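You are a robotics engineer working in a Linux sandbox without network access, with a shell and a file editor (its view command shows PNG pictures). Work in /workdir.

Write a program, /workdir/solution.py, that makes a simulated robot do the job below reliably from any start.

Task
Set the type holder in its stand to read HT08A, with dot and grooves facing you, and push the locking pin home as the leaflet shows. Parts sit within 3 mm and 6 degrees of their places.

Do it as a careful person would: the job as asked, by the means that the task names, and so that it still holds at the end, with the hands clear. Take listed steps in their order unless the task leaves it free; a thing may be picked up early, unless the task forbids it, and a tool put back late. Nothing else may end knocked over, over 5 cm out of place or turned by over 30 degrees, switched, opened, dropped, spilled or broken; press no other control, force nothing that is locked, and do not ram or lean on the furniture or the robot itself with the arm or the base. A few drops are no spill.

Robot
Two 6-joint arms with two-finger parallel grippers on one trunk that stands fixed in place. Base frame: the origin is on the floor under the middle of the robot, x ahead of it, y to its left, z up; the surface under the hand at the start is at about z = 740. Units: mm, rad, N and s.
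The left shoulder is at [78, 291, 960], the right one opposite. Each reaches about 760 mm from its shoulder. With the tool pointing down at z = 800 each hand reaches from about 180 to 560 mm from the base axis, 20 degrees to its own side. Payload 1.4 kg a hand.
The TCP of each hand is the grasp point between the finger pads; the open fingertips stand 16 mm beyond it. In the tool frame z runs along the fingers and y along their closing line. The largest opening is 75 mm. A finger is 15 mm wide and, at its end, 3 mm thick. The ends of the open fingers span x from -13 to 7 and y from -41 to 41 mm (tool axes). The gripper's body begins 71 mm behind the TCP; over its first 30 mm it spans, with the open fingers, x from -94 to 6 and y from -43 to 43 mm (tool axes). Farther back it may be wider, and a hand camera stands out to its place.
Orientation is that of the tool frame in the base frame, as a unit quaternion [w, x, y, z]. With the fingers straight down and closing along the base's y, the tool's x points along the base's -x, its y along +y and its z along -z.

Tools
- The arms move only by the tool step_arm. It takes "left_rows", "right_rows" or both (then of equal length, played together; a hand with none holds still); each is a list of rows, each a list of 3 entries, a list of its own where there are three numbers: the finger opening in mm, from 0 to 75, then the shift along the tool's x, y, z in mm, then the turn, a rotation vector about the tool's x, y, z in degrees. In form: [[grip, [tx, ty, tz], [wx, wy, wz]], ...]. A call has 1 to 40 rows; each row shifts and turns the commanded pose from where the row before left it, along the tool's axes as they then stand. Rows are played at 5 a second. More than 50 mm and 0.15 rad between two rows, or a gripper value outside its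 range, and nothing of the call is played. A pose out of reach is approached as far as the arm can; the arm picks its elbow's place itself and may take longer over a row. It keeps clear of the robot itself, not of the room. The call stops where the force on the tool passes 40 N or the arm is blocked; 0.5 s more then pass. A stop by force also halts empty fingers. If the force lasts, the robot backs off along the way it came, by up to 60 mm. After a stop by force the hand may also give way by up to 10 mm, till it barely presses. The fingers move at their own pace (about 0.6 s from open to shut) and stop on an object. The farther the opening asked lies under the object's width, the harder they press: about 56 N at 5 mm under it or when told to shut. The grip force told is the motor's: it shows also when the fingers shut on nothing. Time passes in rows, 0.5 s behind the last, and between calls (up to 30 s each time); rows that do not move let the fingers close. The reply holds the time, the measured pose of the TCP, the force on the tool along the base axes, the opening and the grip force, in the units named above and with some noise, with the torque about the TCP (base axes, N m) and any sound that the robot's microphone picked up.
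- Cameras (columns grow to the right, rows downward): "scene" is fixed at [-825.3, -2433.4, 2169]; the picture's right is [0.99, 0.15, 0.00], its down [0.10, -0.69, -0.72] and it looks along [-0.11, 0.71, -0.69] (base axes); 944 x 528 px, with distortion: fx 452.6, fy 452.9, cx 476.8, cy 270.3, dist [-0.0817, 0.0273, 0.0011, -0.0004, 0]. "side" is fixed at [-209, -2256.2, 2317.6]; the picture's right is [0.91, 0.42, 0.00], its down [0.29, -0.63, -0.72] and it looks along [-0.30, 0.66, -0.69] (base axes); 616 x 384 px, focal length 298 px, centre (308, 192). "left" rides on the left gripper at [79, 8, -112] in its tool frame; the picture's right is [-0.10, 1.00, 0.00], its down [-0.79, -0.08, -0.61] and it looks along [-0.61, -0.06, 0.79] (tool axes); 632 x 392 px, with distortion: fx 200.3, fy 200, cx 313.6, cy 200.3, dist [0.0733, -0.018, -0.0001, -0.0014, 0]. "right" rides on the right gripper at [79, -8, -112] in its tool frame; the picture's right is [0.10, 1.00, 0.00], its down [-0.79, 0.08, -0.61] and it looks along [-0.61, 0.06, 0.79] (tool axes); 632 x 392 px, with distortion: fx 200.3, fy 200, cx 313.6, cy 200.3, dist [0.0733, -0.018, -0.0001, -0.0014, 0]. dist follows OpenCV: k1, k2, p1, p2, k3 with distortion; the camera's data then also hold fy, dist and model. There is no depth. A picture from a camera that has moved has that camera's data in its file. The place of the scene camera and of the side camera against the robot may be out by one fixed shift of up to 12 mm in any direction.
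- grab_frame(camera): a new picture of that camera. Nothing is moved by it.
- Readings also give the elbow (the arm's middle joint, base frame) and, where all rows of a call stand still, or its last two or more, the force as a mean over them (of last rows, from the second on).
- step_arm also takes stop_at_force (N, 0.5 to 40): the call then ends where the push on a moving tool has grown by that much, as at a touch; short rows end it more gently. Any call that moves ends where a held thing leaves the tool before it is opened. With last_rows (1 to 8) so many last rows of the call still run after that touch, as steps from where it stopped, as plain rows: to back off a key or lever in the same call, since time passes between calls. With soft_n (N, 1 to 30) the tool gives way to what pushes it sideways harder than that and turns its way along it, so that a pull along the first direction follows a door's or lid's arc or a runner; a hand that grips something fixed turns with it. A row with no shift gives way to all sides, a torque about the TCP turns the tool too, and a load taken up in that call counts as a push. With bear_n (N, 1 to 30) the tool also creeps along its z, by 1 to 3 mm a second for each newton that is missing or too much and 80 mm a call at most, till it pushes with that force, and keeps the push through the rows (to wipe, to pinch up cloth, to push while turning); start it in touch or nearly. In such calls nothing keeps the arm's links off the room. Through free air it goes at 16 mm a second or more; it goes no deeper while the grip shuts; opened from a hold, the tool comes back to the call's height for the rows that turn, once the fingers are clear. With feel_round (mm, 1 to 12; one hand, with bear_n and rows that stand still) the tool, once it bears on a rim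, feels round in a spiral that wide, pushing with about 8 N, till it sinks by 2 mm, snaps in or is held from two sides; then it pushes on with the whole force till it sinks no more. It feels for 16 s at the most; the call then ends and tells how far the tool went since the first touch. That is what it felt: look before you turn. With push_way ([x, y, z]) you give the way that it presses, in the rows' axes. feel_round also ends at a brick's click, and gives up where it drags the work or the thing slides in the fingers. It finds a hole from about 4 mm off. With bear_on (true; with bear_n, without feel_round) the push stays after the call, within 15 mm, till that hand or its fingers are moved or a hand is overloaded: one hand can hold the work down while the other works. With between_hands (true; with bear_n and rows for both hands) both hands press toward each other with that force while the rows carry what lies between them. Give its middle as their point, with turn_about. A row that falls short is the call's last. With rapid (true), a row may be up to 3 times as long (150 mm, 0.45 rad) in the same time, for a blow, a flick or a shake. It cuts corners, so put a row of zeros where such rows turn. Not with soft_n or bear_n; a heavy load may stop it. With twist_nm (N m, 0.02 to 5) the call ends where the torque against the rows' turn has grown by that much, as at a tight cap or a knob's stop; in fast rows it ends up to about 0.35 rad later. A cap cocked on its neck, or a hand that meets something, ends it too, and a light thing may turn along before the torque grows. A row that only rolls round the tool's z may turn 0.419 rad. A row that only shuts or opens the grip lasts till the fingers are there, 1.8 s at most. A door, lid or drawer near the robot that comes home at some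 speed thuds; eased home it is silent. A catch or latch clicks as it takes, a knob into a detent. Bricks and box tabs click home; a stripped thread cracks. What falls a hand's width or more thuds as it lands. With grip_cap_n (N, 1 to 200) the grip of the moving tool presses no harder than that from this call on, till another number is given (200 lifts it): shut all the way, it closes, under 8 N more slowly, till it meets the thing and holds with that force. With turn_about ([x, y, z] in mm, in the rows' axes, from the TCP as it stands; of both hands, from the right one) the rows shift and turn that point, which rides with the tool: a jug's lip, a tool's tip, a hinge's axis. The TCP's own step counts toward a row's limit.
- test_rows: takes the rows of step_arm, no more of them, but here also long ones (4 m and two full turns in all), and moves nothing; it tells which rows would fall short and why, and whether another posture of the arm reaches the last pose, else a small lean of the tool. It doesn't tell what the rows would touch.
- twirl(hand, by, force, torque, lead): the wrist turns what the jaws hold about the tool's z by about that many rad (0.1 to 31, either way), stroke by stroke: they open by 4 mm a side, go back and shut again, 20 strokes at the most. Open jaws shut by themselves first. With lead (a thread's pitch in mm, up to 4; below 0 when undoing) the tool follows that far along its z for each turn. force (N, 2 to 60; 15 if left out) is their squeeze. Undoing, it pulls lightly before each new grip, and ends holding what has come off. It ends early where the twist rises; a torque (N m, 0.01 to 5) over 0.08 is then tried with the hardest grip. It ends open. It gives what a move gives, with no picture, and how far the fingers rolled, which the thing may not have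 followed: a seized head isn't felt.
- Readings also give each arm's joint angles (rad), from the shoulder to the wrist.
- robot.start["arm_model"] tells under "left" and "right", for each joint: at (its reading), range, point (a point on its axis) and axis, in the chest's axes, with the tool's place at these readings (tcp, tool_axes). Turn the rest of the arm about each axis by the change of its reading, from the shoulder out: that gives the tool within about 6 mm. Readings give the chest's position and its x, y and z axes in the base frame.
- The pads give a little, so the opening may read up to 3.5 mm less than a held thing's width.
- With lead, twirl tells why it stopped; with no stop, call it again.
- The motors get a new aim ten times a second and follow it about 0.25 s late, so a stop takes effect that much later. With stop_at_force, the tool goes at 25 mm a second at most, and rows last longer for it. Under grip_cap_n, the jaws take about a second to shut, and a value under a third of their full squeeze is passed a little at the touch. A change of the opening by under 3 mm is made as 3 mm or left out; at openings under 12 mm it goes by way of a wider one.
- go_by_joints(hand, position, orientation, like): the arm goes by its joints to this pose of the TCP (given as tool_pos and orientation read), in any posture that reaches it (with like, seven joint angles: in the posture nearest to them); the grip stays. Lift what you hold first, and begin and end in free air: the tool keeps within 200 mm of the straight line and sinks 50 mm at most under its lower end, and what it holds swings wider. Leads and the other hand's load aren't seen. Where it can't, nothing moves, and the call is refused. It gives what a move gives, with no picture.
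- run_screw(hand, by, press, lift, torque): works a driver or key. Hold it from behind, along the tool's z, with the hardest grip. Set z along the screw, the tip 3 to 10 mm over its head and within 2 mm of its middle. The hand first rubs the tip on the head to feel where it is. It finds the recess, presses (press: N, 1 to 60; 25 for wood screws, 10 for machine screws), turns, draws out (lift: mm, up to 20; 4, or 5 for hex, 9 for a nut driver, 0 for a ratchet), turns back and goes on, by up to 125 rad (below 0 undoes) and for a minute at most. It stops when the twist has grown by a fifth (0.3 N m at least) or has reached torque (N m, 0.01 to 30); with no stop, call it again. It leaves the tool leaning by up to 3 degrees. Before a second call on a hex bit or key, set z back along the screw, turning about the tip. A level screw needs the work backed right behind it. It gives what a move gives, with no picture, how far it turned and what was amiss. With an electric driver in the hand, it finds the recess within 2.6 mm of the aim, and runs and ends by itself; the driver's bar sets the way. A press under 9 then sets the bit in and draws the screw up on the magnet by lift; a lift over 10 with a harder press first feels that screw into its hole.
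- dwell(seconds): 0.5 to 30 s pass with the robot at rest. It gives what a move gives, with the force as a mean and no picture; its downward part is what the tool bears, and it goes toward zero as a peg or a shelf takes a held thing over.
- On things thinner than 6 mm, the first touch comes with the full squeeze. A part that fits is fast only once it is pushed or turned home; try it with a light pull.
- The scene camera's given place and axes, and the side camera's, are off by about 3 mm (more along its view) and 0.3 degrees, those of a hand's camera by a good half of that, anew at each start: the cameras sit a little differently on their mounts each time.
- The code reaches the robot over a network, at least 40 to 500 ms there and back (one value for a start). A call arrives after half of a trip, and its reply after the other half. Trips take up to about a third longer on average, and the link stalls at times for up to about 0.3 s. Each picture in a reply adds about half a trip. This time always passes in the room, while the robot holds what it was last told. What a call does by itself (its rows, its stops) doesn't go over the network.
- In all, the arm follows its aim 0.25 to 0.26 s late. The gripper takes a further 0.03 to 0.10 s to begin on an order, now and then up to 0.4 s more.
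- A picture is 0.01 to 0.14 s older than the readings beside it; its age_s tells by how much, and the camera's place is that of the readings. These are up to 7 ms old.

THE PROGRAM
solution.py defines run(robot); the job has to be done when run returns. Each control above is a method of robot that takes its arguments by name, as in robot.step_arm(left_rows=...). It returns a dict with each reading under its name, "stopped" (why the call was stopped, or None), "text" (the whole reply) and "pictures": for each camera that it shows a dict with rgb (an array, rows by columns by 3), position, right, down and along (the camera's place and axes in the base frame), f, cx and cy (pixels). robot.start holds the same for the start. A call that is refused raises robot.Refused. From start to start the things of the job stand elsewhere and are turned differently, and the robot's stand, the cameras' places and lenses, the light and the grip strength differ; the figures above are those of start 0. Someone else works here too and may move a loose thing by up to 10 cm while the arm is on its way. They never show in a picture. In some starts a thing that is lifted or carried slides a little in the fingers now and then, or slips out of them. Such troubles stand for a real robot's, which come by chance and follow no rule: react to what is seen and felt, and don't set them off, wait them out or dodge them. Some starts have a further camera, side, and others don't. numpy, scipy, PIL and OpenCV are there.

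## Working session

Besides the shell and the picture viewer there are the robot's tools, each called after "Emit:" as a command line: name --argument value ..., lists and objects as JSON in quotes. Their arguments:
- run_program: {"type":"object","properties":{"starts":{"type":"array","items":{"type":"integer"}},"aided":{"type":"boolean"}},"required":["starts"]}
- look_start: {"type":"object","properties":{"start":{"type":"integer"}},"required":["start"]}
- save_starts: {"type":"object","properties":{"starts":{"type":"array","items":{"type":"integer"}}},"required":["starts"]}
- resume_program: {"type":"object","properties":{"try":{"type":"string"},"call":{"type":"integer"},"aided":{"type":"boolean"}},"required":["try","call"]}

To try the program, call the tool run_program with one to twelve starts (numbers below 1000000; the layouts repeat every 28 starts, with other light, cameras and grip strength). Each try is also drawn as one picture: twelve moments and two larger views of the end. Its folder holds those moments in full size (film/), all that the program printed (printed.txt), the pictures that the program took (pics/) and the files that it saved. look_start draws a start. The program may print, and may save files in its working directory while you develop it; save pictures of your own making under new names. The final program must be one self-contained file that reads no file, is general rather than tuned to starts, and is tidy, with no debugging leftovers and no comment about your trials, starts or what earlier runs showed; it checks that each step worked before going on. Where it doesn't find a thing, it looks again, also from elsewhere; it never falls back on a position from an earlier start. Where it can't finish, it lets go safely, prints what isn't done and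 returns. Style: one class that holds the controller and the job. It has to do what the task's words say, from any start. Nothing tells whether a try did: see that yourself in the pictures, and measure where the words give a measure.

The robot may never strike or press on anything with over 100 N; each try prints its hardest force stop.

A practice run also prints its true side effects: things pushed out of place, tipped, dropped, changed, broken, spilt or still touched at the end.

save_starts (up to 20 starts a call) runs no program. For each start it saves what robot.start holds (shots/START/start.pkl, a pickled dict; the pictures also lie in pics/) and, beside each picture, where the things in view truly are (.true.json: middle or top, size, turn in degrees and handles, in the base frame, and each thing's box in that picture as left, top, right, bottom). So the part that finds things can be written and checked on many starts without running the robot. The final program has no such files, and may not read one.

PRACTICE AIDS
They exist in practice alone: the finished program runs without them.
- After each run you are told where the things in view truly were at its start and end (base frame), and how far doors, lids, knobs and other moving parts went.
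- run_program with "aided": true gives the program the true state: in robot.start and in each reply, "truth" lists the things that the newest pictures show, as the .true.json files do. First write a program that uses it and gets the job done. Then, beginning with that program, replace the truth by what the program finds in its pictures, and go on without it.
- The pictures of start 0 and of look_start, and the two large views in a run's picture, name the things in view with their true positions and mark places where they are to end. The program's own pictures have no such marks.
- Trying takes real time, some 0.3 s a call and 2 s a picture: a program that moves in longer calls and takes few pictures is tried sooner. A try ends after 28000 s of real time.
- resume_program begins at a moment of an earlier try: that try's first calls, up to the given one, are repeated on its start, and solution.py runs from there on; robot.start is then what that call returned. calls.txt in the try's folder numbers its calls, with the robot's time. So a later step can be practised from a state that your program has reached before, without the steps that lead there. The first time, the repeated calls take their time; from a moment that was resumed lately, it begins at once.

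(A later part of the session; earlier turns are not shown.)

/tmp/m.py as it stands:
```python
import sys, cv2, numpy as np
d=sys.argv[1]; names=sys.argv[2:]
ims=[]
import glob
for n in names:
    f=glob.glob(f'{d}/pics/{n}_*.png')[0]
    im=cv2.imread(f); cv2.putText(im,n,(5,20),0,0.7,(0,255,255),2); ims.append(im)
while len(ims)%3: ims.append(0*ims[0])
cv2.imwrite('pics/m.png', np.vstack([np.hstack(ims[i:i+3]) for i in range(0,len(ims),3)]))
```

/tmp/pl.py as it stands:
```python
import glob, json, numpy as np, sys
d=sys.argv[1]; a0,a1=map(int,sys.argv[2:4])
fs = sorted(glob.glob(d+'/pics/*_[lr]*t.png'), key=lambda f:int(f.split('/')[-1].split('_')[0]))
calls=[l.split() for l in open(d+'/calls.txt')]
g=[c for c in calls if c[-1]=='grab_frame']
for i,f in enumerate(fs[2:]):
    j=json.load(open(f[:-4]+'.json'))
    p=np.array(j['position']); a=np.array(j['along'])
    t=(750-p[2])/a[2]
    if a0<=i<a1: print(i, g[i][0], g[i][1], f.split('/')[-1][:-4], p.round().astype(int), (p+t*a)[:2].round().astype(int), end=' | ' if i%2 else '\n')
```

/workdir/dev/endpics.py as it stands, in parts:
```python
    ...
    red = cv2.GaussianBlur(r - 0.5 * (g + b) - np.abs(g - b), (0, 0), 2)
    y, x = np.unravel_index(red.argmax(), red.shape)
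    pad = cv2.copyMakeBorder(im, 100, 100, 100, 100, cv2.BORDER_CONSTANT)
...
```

Emit:
run_program --starts '[158,171,172,175]'

```text
start 158: the program ran to its end; ended at 1469 s after 676 calls; force stops 1, the hardest at 40 N; side effects: none; picture: runs/141_start158/film.png
truly, at the start (base frame, mm): type holder middle [569.0, 415.0, 773.0], turned -80.0 degrees; figure eight type middle [495.0, 104.0, 769.0], turned 41.0 degrees; letter a type middle [381.0, -96.0, 761.0], turned 94.0 degrees; letter h type middle [330.0, 76.0, 761.0], turned -150.0 degrees; figure zero type middle [489.0, 386.0, 761.0], turned -121.0 degrees; letter t type middle [487.0, 2.0, 761.0], turned -77.0 degrees; locking pin middle [442.0, 74.0, 745.0], turned -179.0 degrees; knurled nut middle [320.0, -375.0, 752.0], turned -90.0 degrees; large collet middle [315.0, -295.0, 760.0], turned -90.0 degrees; letter v type middle [317.0, 269.0, 767.0], turned -90.0 degrees; small collet middle [315.0, -230.0, 760.0], turned -90.0 degrees; letter m type middle [363.0, 223.0, 767.0], turned -90.0 degrees; letter x type middle [317.0, 177.0, 767.0], turned -90.0 degrees; type block middle [340.0, 200.0, 748.0], turned -90.0 degrees; medium collet middle [315.0, -165.0, 760.0], turned -90.0 degrees; chuck body middle [405.0, -168.0, 779.0], turned -90.0 degrees
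truly, at the end (base frame, mm): type holder middle [470.0, 151.0, 784.0], turned -90.0 degrees; figure eight type middle [470.0, 134.0, 818.0], turned -90.0 degrees; letter a type middle [470.0, 116.0, 818.0], turned -91.0 degrees; letter h type middle [469.0, 185.0, 818.0], turned -90.0 degrees; figure zero type middle [469.0, 151.0, 818.0], turned -90.0 degrees; letter t type middle [470.0, 167.0, 818.0], turned -90.0 degrees; locking pin middle [462.0, 139.0, 805.0], turned -90.0 degrees; letter v type middle [317.0, 268.0, 767.0], turned -90.0 degrees; knurled nut middle [320.0, -375.0, 752.0], turned -90.0 degrees; large collet middle [315.0, -295.0, 760.0], turned -90.0 degrees; letter m type middle [363.0, 222.0, 767.0], turned -90.0 degrees; small collet middle [315.0, -230.0, 760.0], turned -90.0 degrees; letter x type middle [317.0, 176.0, 767.0], turned -90.0 degrees; type block middle [340.0, 199.0, 748.0], turned -90.0 degrees; chuck body middle [405.0, -168.0, 779.0], turned -90.0 degrees; medium collet middle [315.0, -165.0, 760.0], turned -90.0 degrees
the holder is not where it was
the holder is not in the grip
the left arm stopped short: stopped in row 6 (left hand): the force on the tool passed its limit at 40 N (the readings are from after the stop); the commanded pose is now the measured one
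the left arm stopped short: stopped in row 12 (left hand): the held thing left the tool; the commanded pose is now the measured one
the right arm stopped short: stopped in row 11 (right hand): the held thing left the tool; the commanded pose is now the measured one
the pin is not in the grip
The holder reads HT08A and is locked.

start 171: the program ran to its end; ended at 816 s after 432 calls; force stops 0; side effects: none; picture: runs/141_start171/film.png
truly, at the start (base frame, mm): type holder middle [529.0, -64.0, 753.0], turned -164.0 degrees; figure eight type middle [425.0, 176.0, 761.0], turned -149.0 degrees; letter a type middle [237.0, 75.0, 761.0], turned -122.0 degrees; letter h type middle [467.0, -162.0, 761.0], turned -128.0 degrees; figure zero type middle [311.0, -4.0, 761.0], turned -44.0 degrees; letter t type middle [411.0, 254.0, 761.0], turned -173.0 degrees; locking pin middle [413.0, -54.0, 745.0], turned 121.0 degrees; letter v type middle [317.0, 169.0, 767.0], turned -90.0 degrees; letter m type middle [363.0, 123.0, 767.0], turned -90.0 degrees; letter x type middle [317.0, 77.0, 767.0], turned -90.0 degrees; large collet middle [315.0, -395.0, 760.0], turned -90.0 degrees; knurled nut middle [320.0, -475.0, 752.0], turned -90.0 degrees; type block middle [340.0, 100.0, 748.0], turned -90.0 degrees; small collet middle [315.0, -330.0, 760.0], turned -90.0 degrees; medium collet middle [315.0, -265.0, 760.0], turned -90.0 degrees; chuck body middle [405.0, -268.0, 779.0], turned -90.0 degrees
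truly, at the end (base frame, mm): type holder middle [470.0, 51.0, 784.0], turned -91.0 degrees; figure eight type middle [470.0, 34.0, 818.0], turned -91.0 degrees; letter a type middle [469.0, 17.0, 818.0], turned -91.0 degrees; letter h type middle [470.0, 85.0, 818.0], turned -91.0 degrees; figure zero type middle [470.0, 51.0, 818.0], turned -91.0 degrees; letter t type middle [470.0, 68.0, 818.0], turned -91.0 degrees; locking pin middle [462.0, 39.0, 805.0], turned -90.0 degrees; large collet middle [315.0, -395.0, 760.0], turned -90.0 degrees; small collet middle [315.0, -330.0, 760.0], turned -90.0 degrees; medium collet middle [315.0, -265.0, 760.0], turned -90.0 degrees; chuck body middle [405.0, -268.0, 779.0], turned -90.0 degrees; knurled nut middle [320.0, -475.0, 752.0], turned -90.0 degrees; letter v type middle [317.0, 169.0, 767.0], turned -90.0 degrees; chuck body middle [475.0, -268.0, 779.0], turned -90.0 degrees; chuck block middle [475.0, -268.0, 755.0], turned -90.0 degrees; letter m type middle [363.0, 123.0, 767.0], turned -90.0 degrees
The holder reads HT08A and is locked.

start 172: the program ran to its end; ended at 877 s after 452 calls; force stops 0; side effects: none; picture: runs/141_start172/film.png
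truly, at the start (base frame, mm): type holder middle [495.0, 139.0, 769.0], turned -1.0 degrees; figure eight type middle [408.0, 163.0, 761.0], turned -159.0 degrees; letter a type middle [367.0, 309.0, 761.0], turned 154.0 degrees; letter h type middle [402.0, 39.0, 761.0], turned 37.0 degrees; figure zero type middle [248.0, -54.0, 761.0], turned 136.0 degrees; letter t type middle [303.0, 220.0, 761.0], turned -42.0 degrees; locking pin middle [483.0, -65.0, 745.0], turned -171.0 degrees; pin rest middle [350.0, -95.0, 752.0], turned -90.0 degrees; letter v type middle [317.0, 169.0, 767.0], turned -90.0 degrees; letter x type middle [317.0, 77.0, 767.0], turned -90.0 degrees; letter m type middle [363.0, 123.0, 767.0], turned -90.0 degrees; type block middle [340.0, 100.0, 748.0], turned -90.0 degrees; medium collet middle [315.0, -265.0, 760.0], turned -90.0 degrees; chuck body middle [405.0, -268.0, 779.0], turned -90.0 degrees; small collet middle [315.0, -330.0, 760.0], turned -90.0 degrees; holder block middle [500.0, 201.0, 759.0], turned -91.0 degrees
truly, at the end (base frame, mm): type holder middle [470.0, 51.0, 784.0], turned -90.0 degrees; figure eight type middle [470.0, 34.0, 818.0], turned -90.0 degrees; letter a type middle [470.0, 17.0, 818.0], turned -90.0 degrees; letter h type middle [470.0, 85.0, 818.0], turned -90.0 degrees; figure zero type middle [470.0, 51.0, 818.0], turned -90.0 degrees; letter t type middle [470.0, 68.0, 818.0], turned -90.0 degrees; locking pin middle [463.0, 39.0, 805.0], turned -90.0 degrees; large collet middle [315.0, -395.0, 760.0], turned -90.0 degrees; small collet middle [315.0, -330.0, 760.0], turned -90.0 degrees; medium collet middle [315.0, -265.0, 760.0], turned -90.0 degrees; chuck body middle [405.0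, -268.0, 779.0], turned -90.0 degrees; knurled nut middle [320.0, -475.0, 752.0], turned -90.0 degrees; letter v type middle [317.0, 169.0, 767.0], turned -90.0 degrees; chuck body middle [475.0, -268.0, 779.0], turned -90.0 degrees; chuck block middle [475.0, -268.0, 755.0], turned -90.0 degrees; letter m type middle [363.0, 123.0, 767.0], turned -90.0 degrees
The holder reads HT08A and is locked.

start 175: the program ran to its end; ended at 1047 s after 525 calls; force stops 0; side effects: none; picture: runs/141_start175/film.png
truly, at the start (base frame, mm): type holder middle [494.0, 80.0, 758.0], turned 48.0 degrees; figure eight type middle [521.0, 254.0, 761.0], turned 82.0 degrees; letter a type middle [508.0, 294.0, 761.0], turned -108.0 degrees; letter h type middle [510.0, 181.0, 747.0], turned 88.0 degrees; figure zero type middle [346.0, 123.0, 761.0], turned 161.0 degrees; letter t type middle [366.0, 315.0, 761.0], turned 8.0 degrees; locking pin middle [372.0, 11.0, 745.0], turned -72.0 degrees; letter v type middle [416.0, 270.0, 767.0], turned -91.0 degrees; letter x type middle [415.0, 178.0, 767.0], turned -94.0 degrees; letter m type middle [462.0, 223.0, 767.0], turned -91.0 degrees; type block middle [438.0, 201.0, 748.0], turned -91.0 degrees; medium collet middle [415.0, -165.0, 760.0], turned -90.0 degrees; pin rest middle [450.0, 5.0, 752.0], turned -90.0 degrees; small collet middle [415.0, -230.0, 760.0], turned -90.0 degrees; holder block middle [600.0, 300.0, 759.0], turned -90.0 degrees; chuck body middle [505.0, -168.0, 779.0], turned -90.0 degrees
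truly, at the end (base frame, mm): type holder middle [570.0, 151.0, 784.0], turned -90.0 degrees; figure eight type middle [570.0, 133.0, 818.0], turned -90.0 degrees; letter a type middle [569.0, 117.0, 818.0], turned -90.0 degrees; letter h type middle [570.0, 185.0, 818.0], turned -90.0 degrees; figure zero type middle [569.0, 150.0, 818.0], turned -90.0 degrees; letter t type middle [570.0, 168.0, 818.0], turned -90.0 degrees; locking pin middle [562.0, 139.0, 805.0], turned -91.0 degrees; knurled nut middle [420.0, -375.0, 752.0], turned -90.0 degrees; large collet middle [415.0, -295.0, 760.0], turned -90.0 degrees; small collet middle [415.0, -230.0, 760.0], turned -90.0 degrees; letter x type middle [415.0, 178.0, 767.0], turned -94.0 degrees; letter m type middle [462.0, 224.0, 767.0], turned -91.0 degrees; type block middle [438.0, 201.0, 748.0], turned -91.0 degrees; medium collet middle [415.0, -165.0, 760.0], turned -90.0 degrees; chuck body middle [505.0, -168.0, 779.0], turned -90.0 degrees; chuck body middle [575.0, -168.0, 779.0], turned -90.0 degrees
the holder is not where it was
The holder reads HT08A and is locked.
```

```bash
cd /workdir; python3 /tmp/pl.py runs/141_start158 19 100 | grep -v "right.*right" | cut -c1-150
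```

```text
19 62 117.1 080_left [ 188  186 1036] [509 480] | 20 66 157.0 085_right [ 296 -186 1022] [ 429 -225]
27 87 198.7 110_right [ 262 -327 1017] [162 279] | 28 91 208.4 115_left [194 317 998] [383 187]
29 94 214.3 118_left [ 370  362 1015] [382 194] | 30 97 218.9 122_left [ 497  348 1020] [582 207]
31 100 223.3 125_left [ 513  272 1001] [594 -18] | 32 103 228.2 128_left [ 321  151 1029] [396  17]
33 106 233.1 132_left [540 120 984] [ 441 -151] | 34 109 241.1 135_left [ 141    6 1013] [543 190]
35 112 247.2 139_left [494 212 960] [445 547] | 36 115 252.1 142_left [ 338  211 1029] [232 244]
37 118 257.5 145_left [ 213  187 1059] [452 469] | 38 121 275.0 149_left [578 323 999] [512 381]
39 123 278.0 151_left [ 528  407 1017] [522 373] | 40 125 281.5 153_left [408 428 987] [548 371]
41 126 282.0 154_left [408 428 987] [548 371] | 42 128 287.1 156_left [440 257 962] [708 470]
43 130 291.7 159_left [535 279 992] [725 475] | 44 132 308.4 162_left [441 164 947] [550  30]
45 134 310.6 164_left [442 165 912] [525  53] | 46 142 326.0 173_left [308 390 903] [441 381]
47 158 356.1 190_left [564 447 964] [582 331] | 48 160 357.9 192_left [584 446 964] [632 329]
49 165 367.6 198_left [ 574  418 1012] [583 308] | 50 166 368.1 199_left [ 576  418 1013] [585 307]
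51 168 371.8 201_left [463 424 971] [694 287] | 52 169 372.2 202_left [463 424 971] [694 287]
53 171 376.1 204_left [497 302 962] [593 327] | 54 173 378.9 206_left [553 303 983] [582 329]
55 175 400.3 209_left [519 278 900] [826 663] | 56 177 402.7 211_left [541 269 847] [738 514]
57 192 435.3 227_left [ 582  396 1013] [494 403] | 58 193 435.7 228_left [ 582  396 1013] [494 403]
59 195 439.9 230_left [527 437 986] [688 248] | 60 196 440.4 231_left [527 437 986] [688 248]
61 198 444.4 233_left [576 292 990] [608 322] | 62 200 447.6 236_left [ 615  229 1011] [589 317]
63 203 475.2 240_left [580 248 943] [620 505] | 64 205 477.5 242_left [607 256 889] [637 442]
65 221 514.5 259_left [197 281 890] [325 385] | 66 223 521.1 261_right [491  64 909] [211 542]
67 232 556.2 271_left [460 354 958] [381 219] | 68 234 559.5 273_left [ 373  421 1003] [446 194]
69 236 563.7 275_left [224 426 985] [229 183] | 70 237 564.2 276_left [224 426 985] [229 183]
71 239 568.5 279_left [210 238 951] [380 219] | 72 241 571.9 281_left [345 246 974] [390 242]
75 261 632.7 303_right [447 -43 977] [476 -59] | 76 263 637.1 305_left [438 310 926] [671  77]
79 288 683.7 331_right [ 512 -117  908] [389  11] | 80 290 687.9 333_left [247 172 940] [464 121]
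83 319 739.7 364_right [445  -8 896] [   754 -20046] | 84 321 743.5 366_left [226 254 888] [478 314]
85 323 746.4 368_right [449  -4 877] [   786 -10417] | 86 324 746.9 369_left [226 254 888] [478 314]
89 346 802.6 392_left [291 147 950] [355 -15] | 90 348 804.8 394_left [290 147 914] [347  16]
91 357 820.4 404_left [345 154 971] [675 193] | 92 360 827.7 407_right [447 -78 889] [213 329]
93 362 830.5 409_left [349 154 943] [637 191] | 94 365 833.4 412_right [ 429 -122  932] [288 156]
95 381 862.4 429_left [382 192 956] [557 168] | 96 384 872.5 432_left [314 199 914] [625 162]
97 386 883.9 434_left [464 107 921] [ 513 -201] | 98 388 886.1 436_left [466 108 891] [ 507 -142]
99 400 904.2 448_left [ 431  240 1000] [484 -17] | 
```

```bash
cd /workdir && python3 /tmp/m.py runs/141_start158 190 192 206 209 211 227 236 240 242 259 271 281; sed -n 176,192p runs/141_start158/calls.txt | tr '\n' ';'; echo; sed -n 204,232p runs/141_start158/calls.txt | tr '\n' ';'
```

```text
176 402.5 s step_arm;177 402.7 s grab_frame;178 405.1 s step_arm;179 406.2 s step_arm;180 407.4 s step_arm;181 408.6 s step_arm;182 409.7 s step_arm;183 410.8 s step_arm;184 416.7 s step_arm;185 418.3 s step_arm;186 419.4 s step_arm;187 420.5 s step_arm;188 423.5 s step_arm;189 425.0 s step_arm;190 433.9 s step_arm;191 435.1 s step_arm;192 435.3 s grab_frame;
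204 477.3 s step_arm;205 477.5 s grab_frame;206 479.9 s step_arm;207 481.0 s step_arm;208 482.1 s step_arm;209 483.2 s step_arm;210 484.4 s step_arm;211 485.5 s step_arm;212 488.2 s step_arm;213 489.8 s step_arm;214 492.7 s step_arm;215 497.1 s step_arm;216 498.9 s step_arm;217 501.8 s step_arm;218 509.0 s go_by_joints;219 512.1 s step_arm;220 514.3 s step_arm;221 514.5 s grab_frame;222 520.9 s step_arm;223 521.1 s grab_frame;224 524.8 s step_arm;225 537.8 s step_arm;226 541.0 s step_arm;227 542.2 s step_arm;228 545.1 s step_arm;229 546.4 s step_arm;230 547.5 s go_by_joints;231 556.0 s step_arm;232 556.2 s grab_frame;
```

View /workdir/pics/m.png

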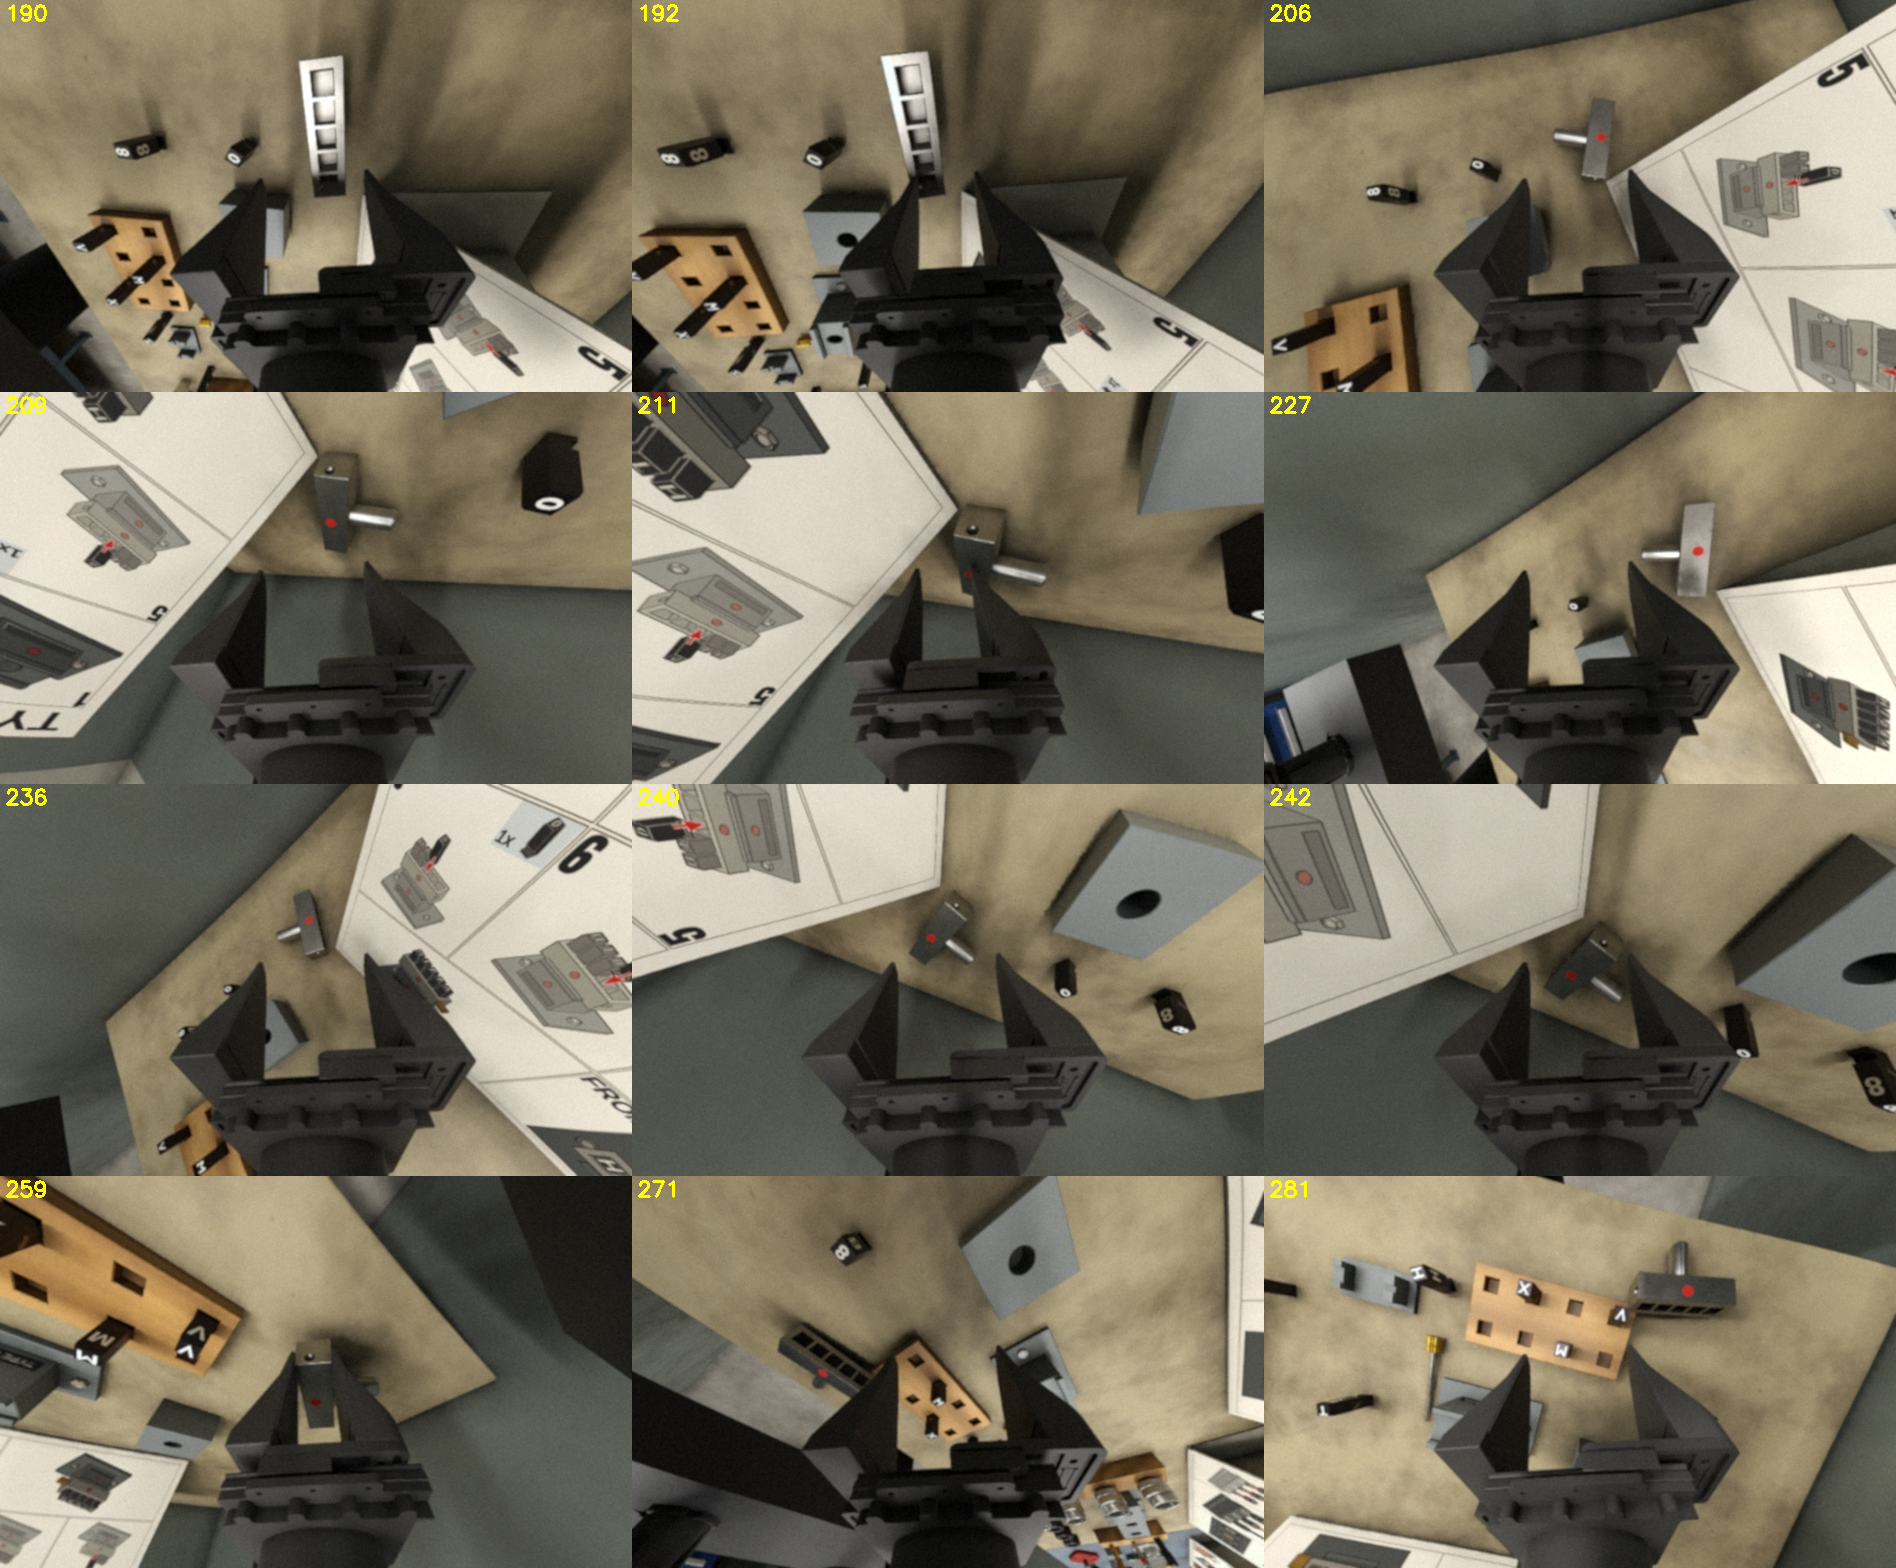

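Emit:
run_program --starts '[186,223,156,169]'

```text
start 186: the program ran to its end; ended at 955 s after 498 calls; force stops 0; side effects: none; picture: runs/142_start186/film.png
truly, at the start (base frame, mm): type holder middle [569.0, 415.0, 773.0], turned -80.0 degrees; figure eight type middle [495.0, 104.0, 769.0], turned 41.0 degrees; letter a type middle [381.0, -96.0, 761.0], turned 94.0 degrees; letter h type middle [330.0, 76.0, 761.0], turned -150.0 degrees; figure zero type middle [489.0, 386.0, 761.0], turned -121.0 degrees; letter t type middle [487.0, 2.0, 761.0], turned -77.0 degrees; locking pin middle [442.0, 74.0, 745.0], turned -179.0 degrees; knurled nut middle [320.0, -375.0, 752.0], turned -90.0 degrees; large collet middle [315.0, -295.0, 760.0], turned -90.0 degrees; letter v type middle [317.0, 269.0, 767.0], turned -90.0 degrees; small collet middle [315.0, -230.0, 760.0], turned -90.0 degrees; letter m type middle [363.0, 223.0, 767.0], turned -90.0 degrees; letter x type middle [317.0, 177.0, 767.0], turned -90.0 degrees; type block middle [340.0, 200.0, 748.0], turned -90.0 degrees; medium collet middle [315.0, -165.0, 760.0], turned -90.0 degrees; chuck body middle [405.0, -168.0, 779.0], turned -90.0 degrees
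truly, at the end (base frame, mm): type holder middle [470.0, 150.0, 784.0], turned -90.0 degrees; figure eight type middle [470.0, 134.0, 818.0], turned -90.0 degrees; letter a type middle [470.0, 116.0, 818.0], turned -90.0 degrees; letter h type middle [470.0, 185.0, 818.0], turned -90.0 degrees; figure zero type middle [470.0, 150.0, 818.0], turned -90.0 degrees; letter t type middle [470.0, 168.0, 818.0], turned -90.0 degrees; locking pin middle [463.0, 139.0, 805.0], turned -90.0 degrees; letter v type middle [317.0, 269.0, 767.0], turned -90.0 degrees; knurled nut middle [320.0, -375.0, 752.0], turned -90.0 degrees; large collet middle [315.0, -295.0, 760.0], turned -90.0 degrees; letter m type middle [363.0, 223.0, 767.0], turned -90.0 degrees; small collet middle [315.0, -230.0, 760.0], turned -90.0 degrees; letter x type middle [317.0, 177.0, 767.0], turned -90.0 degrees; type block middle [340.0, 200.0, 748.0], turned -90.0 degrees; chuck body middle [405.0, -168.0, 779.0], turned -90.0 degrees; medium collet middle [315.0, -165.0, 760.0], turned -90.0 degrees
The holder reads HT08A and is locked.

start 223: the program ran to its end; ended at 1803 s after 829 calls; force stops 0; side effects: none; picture: runs/142_start223/film.png
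truly, at the start (base frame, mm): type holder middle [349.0, 40.0, 773.0], turned -112.0 degrees; figure eight type middle [633.0, 109.0, 761.0], turned -109.0 degrees; letter a type middle [525.0, 182.0, 761.0], turned 95.0 degrees; letter h type middle [344.0, -57.0, 761.0], turned -154.0 degrees; figure zero type middle [402.0, -46.0, 761.0], turned 108.0 degrees; letter t type middle [413.0, -126.0, 761.0], turned 26.0 degrees; locking pin middle [494.0, -160.0, 745.0], turned 26.0 degrees; letter v type middle [417.0, 169.0, 767.0], turned -90.0 degrees; letter m type middle [463.0, 123.0, 767.0], turned -90.0 degrees; letter x type middle [417.0, 77.0, 767.0], turned -90.0 degrees; type block middle [440.0, 100.0, 748.0], turned -90.0 degrees; medium collet middle [415.0, -265.0, 760.0], turned -90.0 degrees; pin rest middle [488.0, -78.0, 752.0], turned -119.0 degrees; chuck body middle [505.0, -268.0, 779.0], turned -90.0 degrees; small collet middle [415.0, -330.0, 760.0], turned -90.0 degrees; holder block middle [600.0, 200.0, 759.0], turned -90.0 degrees
truly, at the end (base frame, mm): type holder middle [570.0, 51.0, 784.0], turned -90.0 degrees; figure eight type middle [569.0, 34.0, 818.0], turned -90.0 degrees; letter a type middle [570.0, 16.0, 818.0], turned -90.0 degrees; letter h type middle [570.0, 85.0, 818.0], turned -90.0 degrees; figure zero type middle [570.0, 51.0, 818.0], turned -90.0 degrees; letter t type middle [570.0, 68.0, 818.0], turned -90.0 degrees; locking pin middle [563.0, 39.0, 805.0], turned -90.0 degrees; large collet middle [415.0, -395.0, 760.0], turned -90.0 degrees; small collet middle [415.0, -330.0, 760.0], turned -90.0 degrees; medium collet middle [415.0, -265.0, 760.0], turned -90.0 degrees; knurled nut middle [420.0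, -475.0, 752.0], turned -90.0 degrees; chuck body middle [505.0, -268.0, 779.0], turned -90.0 degrees; letter v type middle [417.0, 169.0, 767.0], turned -90.0 degrees; chuck body middle [575.0, -268.0, 779.0], turned -90.0 degrees; chuck block middle [575.0, -268.0, 755.0], turned -90.0 degrees; letter m type middle [463.0, 123.0, 767.0], turned -90.0 degrees
the left arm stopped short: stopped in row 5 (left hand): the held thing left the tool; the commanded pose is now the measured one
the type 8 is not in the grip
the type 8 is not where it was
the left arm stopped short: stopped in row 9 (left hand): the held thing left the tool; the commanded pose is now the measured one
the type 8 is not in the grip
the type 8 is not where it was
the type 8 is not where it was
the type 8 is not where it was
the type A is not where it was
the left arm stopped short: stopped in row 8 (left hand): the held thing left the tool; the commanded pose is now the measured one
the type A is not in the grip
The holder reads HT08A and is locked.

start 156: the program ran to its end; ended at 876 s after 476 calls; force stops 0; side effects: none; picture: runs/142_start156/film.png
truly, at the start (base frame, mm): type holder middle [584.0, 310.0, 773.0], turned -48.0 degrees; figure eight type middle [606.0, -61.0, 761.0], turned -100.0 degrees; letter a type middle [418.0, -179.0, 761.0], turned 156.0 degrees; letter h type middle [318.0, 209.0, 761.0], turned -14.0 degrees; figure zero type middle [499.0, 138.0, 761.0], turned 0.0 degrees; letter t type middle [283.0, -56.0, 761.0], turned 145.0 degrees; locking pin middle [496.0, -125.0, 745.0], turned 40.0 degrees; letter v type middle [367.0, 169.0, 767.0], turned -90.0 degrees; letter m type middle [413.0, 123.0, 767.0], turned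 -90.0 degrees; letter x type middle [367.0, 77.0, 767.0], turned -90.0 degrees; type block middle [390.0, 100.0, 748.0], turned -90.0 degrees; large collet middle [365.0, -395.0, 760.0], turned -90.0 degrees; knurled nut middle [370.0, -475.0, 752.0], turned -90.0 degrees; small collet middle [365.0, -330.0, 760.0], turned -90.0 degrees; holder block middle [550.0, 200.0, 759.0], turned -90.0 degrees; medium collet middle [365.0, -265.0, 760.0], turned -90.0 degrees
truly, at the end (base frame, mm): type holder middle [520.0, 50.0, 784.0], turned -90.0 degrees; figure eight type middle [520.0, 33.0, 818.0], turned -90.0 degrees; letter a type middle [520.0, 16.0, 818.0], turned -90.0 degrees; letter h type middle [520.0, 84.0, 818.0], turned -90.0 degrees; figure zero type middle [520.0, 51.0, 818.0], turned -91.0 degrees; letter t type middle [520.0, 68.0, 818.0], turned -91.0 degrees; locking pin middle [512.0, 39.0, 805.0], turned -90.0 degrees; large collet middle [365.0, -395.0, 760.0], turned -90.0 degrees; small collet middle [365.0, -330.0, 760.0], turned -90.0 degrees; medium collet middle [365.0, -265.0, 760.0], turned -90.0 degrees; knurled nut middle [370.0, -475.0, 752.0], turned -90.0 degrees; chuck body middle [455.0, -268.0, 779.0], turned -90.0 degrees; letter v type middle [367.0, 169.0, 767.0], turned -90.0 degrees; chuck body middle [525.0, -268.0, 779.0], turned -90.0 degrees; chuck block middle [525.0, -268.0, 755.0], turned -90.0 degrees; letter m type middle [413.0, 123.0, 767.0], turned -90.0 degrees
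the right arm stopped short: stopped in row 9 (right hand): the held thing left the tool; the commanded pose is now the measured one
the pin is not in the grip
The holder reads HT08A and is locked.

start 169: the program ran to its end; ended at 680 s after 358 calls; force stops 0; side effects: none; picture: runs/142_start169/film.png
truly, at the start (base frame, mm): type holder middle [499.0, -6.0, 781.0], turned -123.0 degrees; figure eight type middle [428.0, -54.0, 761.0], turned -32.0 degrees; letter a type middle [475.0, 285.0, 761.0], turned -26.0 degrees; letter h type middle [523.0, 308.0, 761.0], turned 107.0 degrees; figure zero type middle [302.0, -23.0, 761.0], turned 29.0 degrees; letter t type middle [363.0, -197.0, 761.0], turned -42.0 degrees; locking pin middle [446.0, -173.0, 745.0], turned 122.0 degrees; letter v type middle [317.0, 169.0, 767.0], turned -90.0 degrees; letter x type middle [317.0, 77.0, 767.0], turned -90.0 degrees; letter m type middle [363.0, 123.0, 767.0], turned -90.0 degrees; pin rest middle [350.0, -95.0, 752.0], turned -90.0 degrees; type block middle [340.0, 100.0, 748.0], turned -90.0 degrees; medium collet middle [315.0, -265.0, 760.0], turned -90.0 degrees; chuck body middle [405.0, -268.0, 779.0], turned -90.0 degrees; holder block middle [500.0, 200.0, 759.0], turned -90.0 degrees; chuck body middle [475.0, -268.0, 779.0], turned -90.0 degrees
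truly, at the end (base frame, mm): type holder middle [470.0, 51.0, 784.0], turned -90.0 degrees; figure eight type middle [470.0, 33.0, 818.0], turned -90.0 degrees; letter a type middle [470.0, 16.0, 818.0], turned -90.0 degrees; letter h type middle [470.0, 85.0, 818.0], turned -90.0 degrees; figure zero type middle [470.0, 51.0, 818.0], turned -90.0 degrees; letter t type middle [470.0, 68.0, 818.0], turned -90.0 degrees; locking pin middle [462.0, 39.0, 805.0], turned -90.0 degrees; large collet middle [315.0, -395.0, 760.0], turned -90.0 degrees; small collet middle [315.0, -330.0, 760.0], turned -90.0 degrees; medium collet middle [315.0, -265.0, 760.0], turned -90.0 degrees; chuck body middle [405.0, -268.0, 779.0], turned -90.0 degrees; knurled nut middle [320.0, -475.0, 752.0], turned -90.0 degrees; letter v type middle [317.0, 169.0, 767.0], turned -90.0 degrees; chuck body middle [475.0, -268.0, 779.0], turned -90.0 degrees; chuck block middle [475.0, -268.0, 755.0], turned -90.0 degrees; letter m type middle [363.0, 123.0, 767.0], turned -90.0 degrees
The holder reads HT08A and is locked.
```

Emit:
run_program --starts '[173,163,159,160]'

```text
start 173: the program ran to its end; ended at 1071 s after 442 calls; force stops 0; side effects: none; picture: runs/143_start173/film.png
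truly, at the start (base frame, mm): type holder middle [496.0, 148.0, 781.0], turned 147.0 degrees; figure eight type middle [266.0, -8.0, 761.0], turned 128.0 degrees; letter a type middle [433.0, 235.0, 761.0], turned 125.0 degrees; letter h type middle [502.0, -73.0, 761.0], turned -180.0 degrees; figure zero type middle [332.0, -164.0, 761.0], turned 109.0 degrees; letter t type middle [464.0, -3.0, 761.0], turned 90.0 degrees; locking pin middle [416.0, -113.0, 745.0], turned 46.0 degrees; letter x type middle [317.0, 127.0, 767.0], turned -90.0 degrees; letter v type middle [317.0, 219.0, 767.0], turned -90.0 degrees; letter m type middle [363.0, 173.0, 767.0], turned -90.0 degrees; type block middle [340.0, 150.0, 748.0], turned -90.0 degrees; medium collet middle [315.0, -215.0, 760.0], turned -90.0 degrees; chuck body middle [405.0, -218.0, 779.0], turned -90.0 degrees; pin rest middle [350.0, -45.0, 752.0], turned -90.0 degrees; small collet middle [315.0, -280.0, 760.0], turned -90.0 degrees; chuck body middle [475.0, -218.0, 779.0], turned -90.0 degrees
truly, at the end (base frame, mm): type holder middle [470.0, 100.0, 784.0], turned -90.0 degrees; figure eight type middle [470.0, 84.0, 818.0], turned -91.0 degrees; letter a type middle [470.0, 67.0, 818.0], turned -90.0 degrees; letter h type middle [470.0, 135.0, 818.0], turned -90.0 degrees; figure zero type middle [470.0, 100.0, 818.0], turned -90.0 degrees; letter t type middle [470.0, 117.0, 818.0], turned -91.0 degrees; locking pin middle [463.0, 89.0, 805.0], turned -90.0 degrees; large collet middle [315.0, -345.0, 760.0], turned -90.0 degrees; knurled nut middle [320.0, -425.0, 752.0], turned -90.0 degrees; small collet middle [315.0, -280.0, 760.0], turned -90.0 degrees; letter v type middle [317.0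, 219.0, 767.0], turned -90.0 degrees; chuck body middle [405.0, -218.0, 779.0], turned -90.0 degrees; medium collet middle [315.0, -215.0, 760.0], turned -90.0 degrees; letter m type middle [363.0, 173.0, 767.0], turned -90.0 degrees; chuck body middle [475.0, -218.0, 779.0], turned -90.0 degrees; letter x type middle [317.0, 127.0, 767.0], turned -90.0 degrees
The holder reads HT08A and is locked.

start 163: the program ran to its end; ended at 915 s after 489 calls; force stops 0; side effects: none; picture: runs/143_start163/film.png
truly, at the start (base frame, mm): type holder middle [598.0, 356.0, 773.0], turned 170.0 degrees; figure eight type middle [463.0, 122.0, 761.0], turned 172.0 degrees; letter a type middle [312.0, 71.0, 761.0], turned 23.0 degrees; letter h type middle [615.0, 90.0, 761.0], turned -10.0 degrees; figure zero type middle [298.0, 179.0, 761.0], turned 77.0 degrees; letter t type middle [414.0, 263.0, 761.0], turned -168.0 degrees; locking pin middle [543.0, -118.0, 745.0], turned 38.0 degrees; letter v type middle [367.0, 219.0, 767.0], turned -90.0 degrees; large collet middle [365.0, -345.0, 760.0], turned -90.0 degrees; knurled nut middle [370.0, -425.0, 752.0], turned -90.0 degrees; letter m type middle [413.0, 173.0, 767.0], turned -90.0 degrees; letter x type middle [367.0, 127.0, 767.0], turned -90.0 degrees; small collet middle [365.0, -280.0, 760.0], turned -90.0 degrees; type block middle [390.0, 150.0, 748.0], turned -90.0 degrees; medium collet middle [365.0, -215.0, 760.0], turned -90.0 degrees; chuck body middle [455.0, -218.0, 779.0], turned -90.0 degrees
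truly, at the end (base frame, mm): type holder middle [520.0, 101.0, 784.0], turned -89.0 degrees; figure eight type middle [520.0, 83.0, 818.0], turned -90.0 degrees; letter a type middle [521.0, 67.0, 818.0], turned -89.0 degrees; letter h type middle [520.0, 135.0, 818.0], turned -89.0 degrees; figure zero type middle [520.0, 101.0, 818.0], turned -90.0 degrees; letter t type middle [520.0, 118.0, 818.0], turned -91.0 degrees; locking pin middle [513.0, 90.0, 805.0], turned -89.0 degrees; large collet middle [365.0, -345.0, 760.0], turned -90.0 degrees; knurled nut middle [370.0, -425.0, 752.0], turned -90.0 degrees; small collet middle [365.0, -280.0, 760.0], turned -90.0 degrees; letter v type middle [367.0, 219.0, 767.0], turned -90.0 degrees; medium collet middle [365.0, -215.0, 760.0], turned -90.0 degrees; letter m type middle [413.0, 173.0, 767.0], turned -90.0 degrees; chuck body middle [455.0, -218.0, 779.0], turned -90.0 degrees; letter x type middle [367.0, 127.0, 767.0], turned -90.0 degrees; type block middle [390.0, 150.0, 748.0], turned -90.0 degrees
the type T isn't home
The holder reads HT08A and is locked.

start 159: the program ran to its end; ended at 978 s after 458 calls; force stops 0; side effects: none; picture: runs/143_start159/film.png
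truly, at the start (base frame, mm): type holder middle [559.0, 94.0, 773.0], turned 90.0 degrees; figure eight type middle [441.0, 209.0, 761.0], turned 161.0 degrees; letter a type middle [312.0, -107.0, 761.0], turned -40.0 degrees; letter h type middle [502.0, 84.0, 769.0], turned 38.0 degrees; figure zero type middle [468.0, -12.0, 761.0], turned 141.0 degrees; letter t type middle [408.0, 160.0, 761.0], turned 10.0 degrees; locking pin middle [420.0, -84.0, 745.0], turned 81.0 degrees; letter x type middle [317.0, 127.0, 767.0], turned -90.0 degrees; letter m type middle [363.0, 173.0, 767.0], turned -90.0 degrees; letter v type middle [317.0, 219.0, 767.0], turned -90.0 degrees; type block middle [340.0, 150.0, 748.0], turned -90.0 degrees; medium collet middle [315.0, -215.0, 760.0], turned -90.0 degrees; chuck body middle [405.0, -218.0, 779.0], turned -90.0 degrees; pin rest middle [380.0, -15.0, 752.0], turned -88.0 degrees; chuck body middle [475.0, -218.0, 779.0], turned -90.0 degrees; small collet middle [315.0, -280.0, 760.0], turned -90.0 degrees
truly, at the end (base frame, mm): type holder middle [470.0, 101.0, 784.0], turned -90.0 degrees; figure eight type middle [470.0, 84.0, 818.0], turned -90.0 degrees; letter a type middle [470.0, 67.0, 818.0], turned -90.0 degrees; letter h type middle [470.0, 135.0, 818.0], turned -90.0 degrees; figure zero type middle [470.0, 100.0, 818.0], turned -90.0 degrees; letter t type middle [470.0, 118.0, 818.0], turned -90.0 degrees; locking pin middle [462.0, 89.0, 805.0], turned -91.0 degrees; large collet middle [315.0, -345.0, 760.0], turned -90.0 degrees; knurled nut middle [320.0, -425.0, 752.0], turned -90.0 degrees; small collet middle [315.0, -280.0, 760.0], turned -90.0 degrees; letter v type middle [317.0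, 219.0, 767.0], turned -90.0 degrees; medium collet middle [315.0, -215.0, 760.0], turned -90.0 degrees; chuck body middle [405.0, -218.0, 779.0], turned -90.0 degrees; letter m type middle [363.0, 173.0, 767.0], turned -90.0 degrees; chuck body middle [475.0, -218.0, 779.0], turned -90.0 degrees; letter x type middle [317.0, 127.0, 767.0], turned -90.0 degrees
The holder reads HT08A and is locked.

start 160: the program ran to its end; ended at 911 s after 429 calls; force stops 0; side effects: none; picture: runs/143_start160/film.png
truly, at the start (base frame, mm): type holder middle [402.0, 147.0, 761.0], turned -91.0 degrees; figure eight type middle [400.0, 49.0, 761.0], turned -100.0 degrees; letter a type middle [523.0, 4.0, 761.0], turned -174.0 degrees; letter h type middle [547.0, 182.0, 761.0], turned 1.0 degrees; figure zero type middle [504.0, 67.0, 769.0], turned 16.0 degrees; letter t type middle [474.0, -74.0, 761.0], turned 179.0 degrees; locking pin middle [367.0, -59.0, 745.0], turned -87.0 degrees; letter v type middle [316.0, 219.0, 767.0], turned -90.0 degrees; letter m type middle [337.0, 174.0, 763.0], turned -91.0 degrees; letter x type middle [316.0, 127.0, 767.0], turned -90.0 degrees; type block middle [339.0, 150.0, 748.0], turned -90.0 degrees; knurled nut middle [320.0, -425.0, 752.0], turned -90.0 degrees; large collet middle [315.0, -345.0, 760.0], turned -90.0 degrees; holder block middle [500.0, 250.0, 759.0], turned -90.0 degrees; small collet middle [315.0, -280.0, 760.0], turned -90.0 degrees; medium collet middle [315.0, -215.0, 760.0], turned -90.0 degrees
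truly, at the end (base frame, mm): type holder middle [470.0, 101.0, 784.0], turned -91.0 degrees; figure eight type middle [470.0, 84.0, 818.0], turned -91.0 degrees; letter a type middle [470.0, 67.0, 818.0], turned -91.0 degrees; letter h type middle [470.0, 135.0, 818.0], turned -91.0 degrees; figure zero type middle [469.0, 101.0, 818.0], turned -91.0 degrees; letter t type middle [470.0, 118.0, 818.0], turned -91.0 degrees; locking pin middle [462.0, 90.0, 805.0], turned -91.0 degrees; large collet middle [315.0, -345.0, 760.0], turned -90.0 degrees; knurled nut middle [320.0, -425.0, 752.0], turned -90.0 degrees; letter v type middle [316.0, 219.0, 767.0], turned -90.0 degrees; small collet middle [315.0, -280.0, 760.0], turned -90.0 degrees; letter m type middle [337.0, 174.0, 763.0], turned -91.0 degrees; medium collet middle [315.0, -215.0, 760.0], turned -90.0 degrees; chuck body middle [405.0, -218.0, 779.0], turned -90.0 degrees; letter x type middle [316.0, 127.0, 767.0], turned -90.0 degrees; type block middle [338.0, 150.0, 748.0], turned -90.0 degrees
The holder reads HT08A and is locked.
```

```bash
cd /workdir && sed -i 's/    y, x = np.unravel_index(red.argmax(), red.shape)/    red[cv2.GaussianBlur(g, (0, 0), 6) > 175] = -999\n    y, x = np.unravel_index(red.argmax(), red.shape)/' dev/endpics.py && python3 dev/endpics.py runs/14[123]_start* && python3 - <<'E'
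import cv2, numpy as np
im=cv2.imread('pics/ends.png'); h=im.shape[0]//2
cv2.imwrite('pics/ends2.png', cv2.resize(np.hstack([im[:h],im[h:]]),None,fx=0.72,fy=0.72,interpolation=cv2.INTER_AREA))
E
cmp solution.py dev/final_v5.py && cmp solution.py runs/143_start160/solution.py && echo "solution.py = tested file"; grep -cE "open\(|pickle|np\.load|imread|imwrite|truth|sys\.path" solution.py; wc -l solution.py; for d in runs/14[123]_start*; do echo "$d slips: $(grep -c 'left the tool' $d/printed.txt)"; done
```

```text
solution.py = tested file
0
2611 solution.py
runs/141_start158 slips: 2
runs/141_start171 slips: 0
runs/141_start172 slips: 0
runs/141_start175 slips: 0
runs/142_start156 slips: 1
runs/142_start169 slips: 0
runs/142_start186 slips: 0
runs/142_start223 slips: 3
runs/143_start159 slips: 0
runs/143_start160 slips: 0
runs/143_start163 slips: 0
runs/143_start173 slips: 0
```

View /workdir/pics/ends2.png

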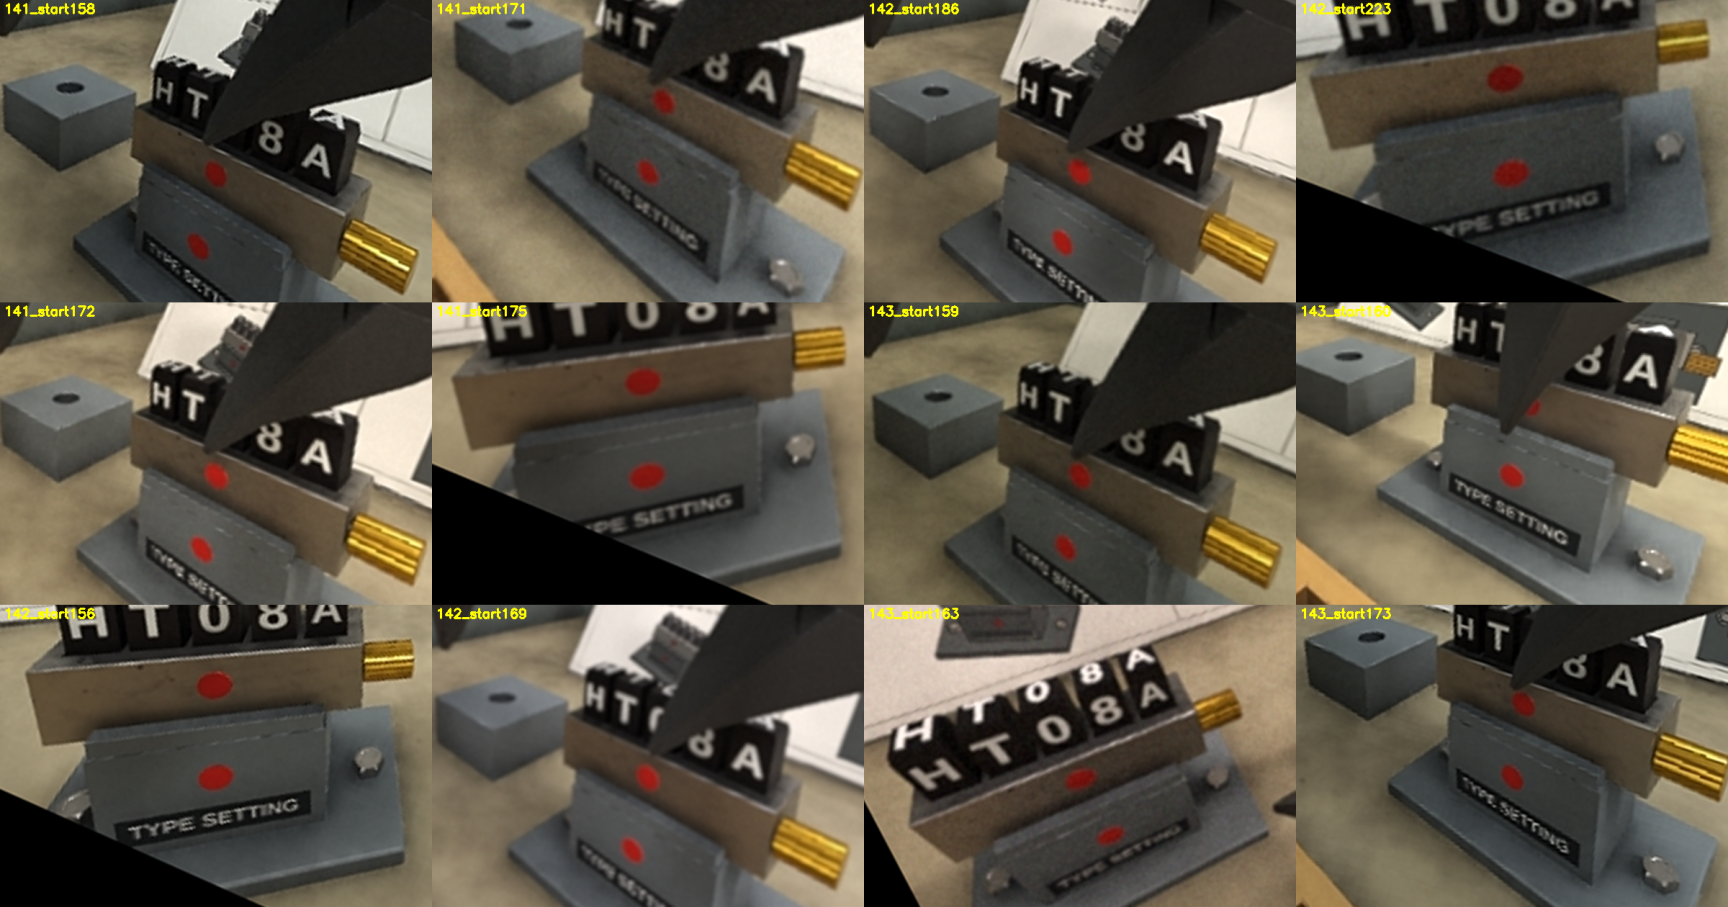

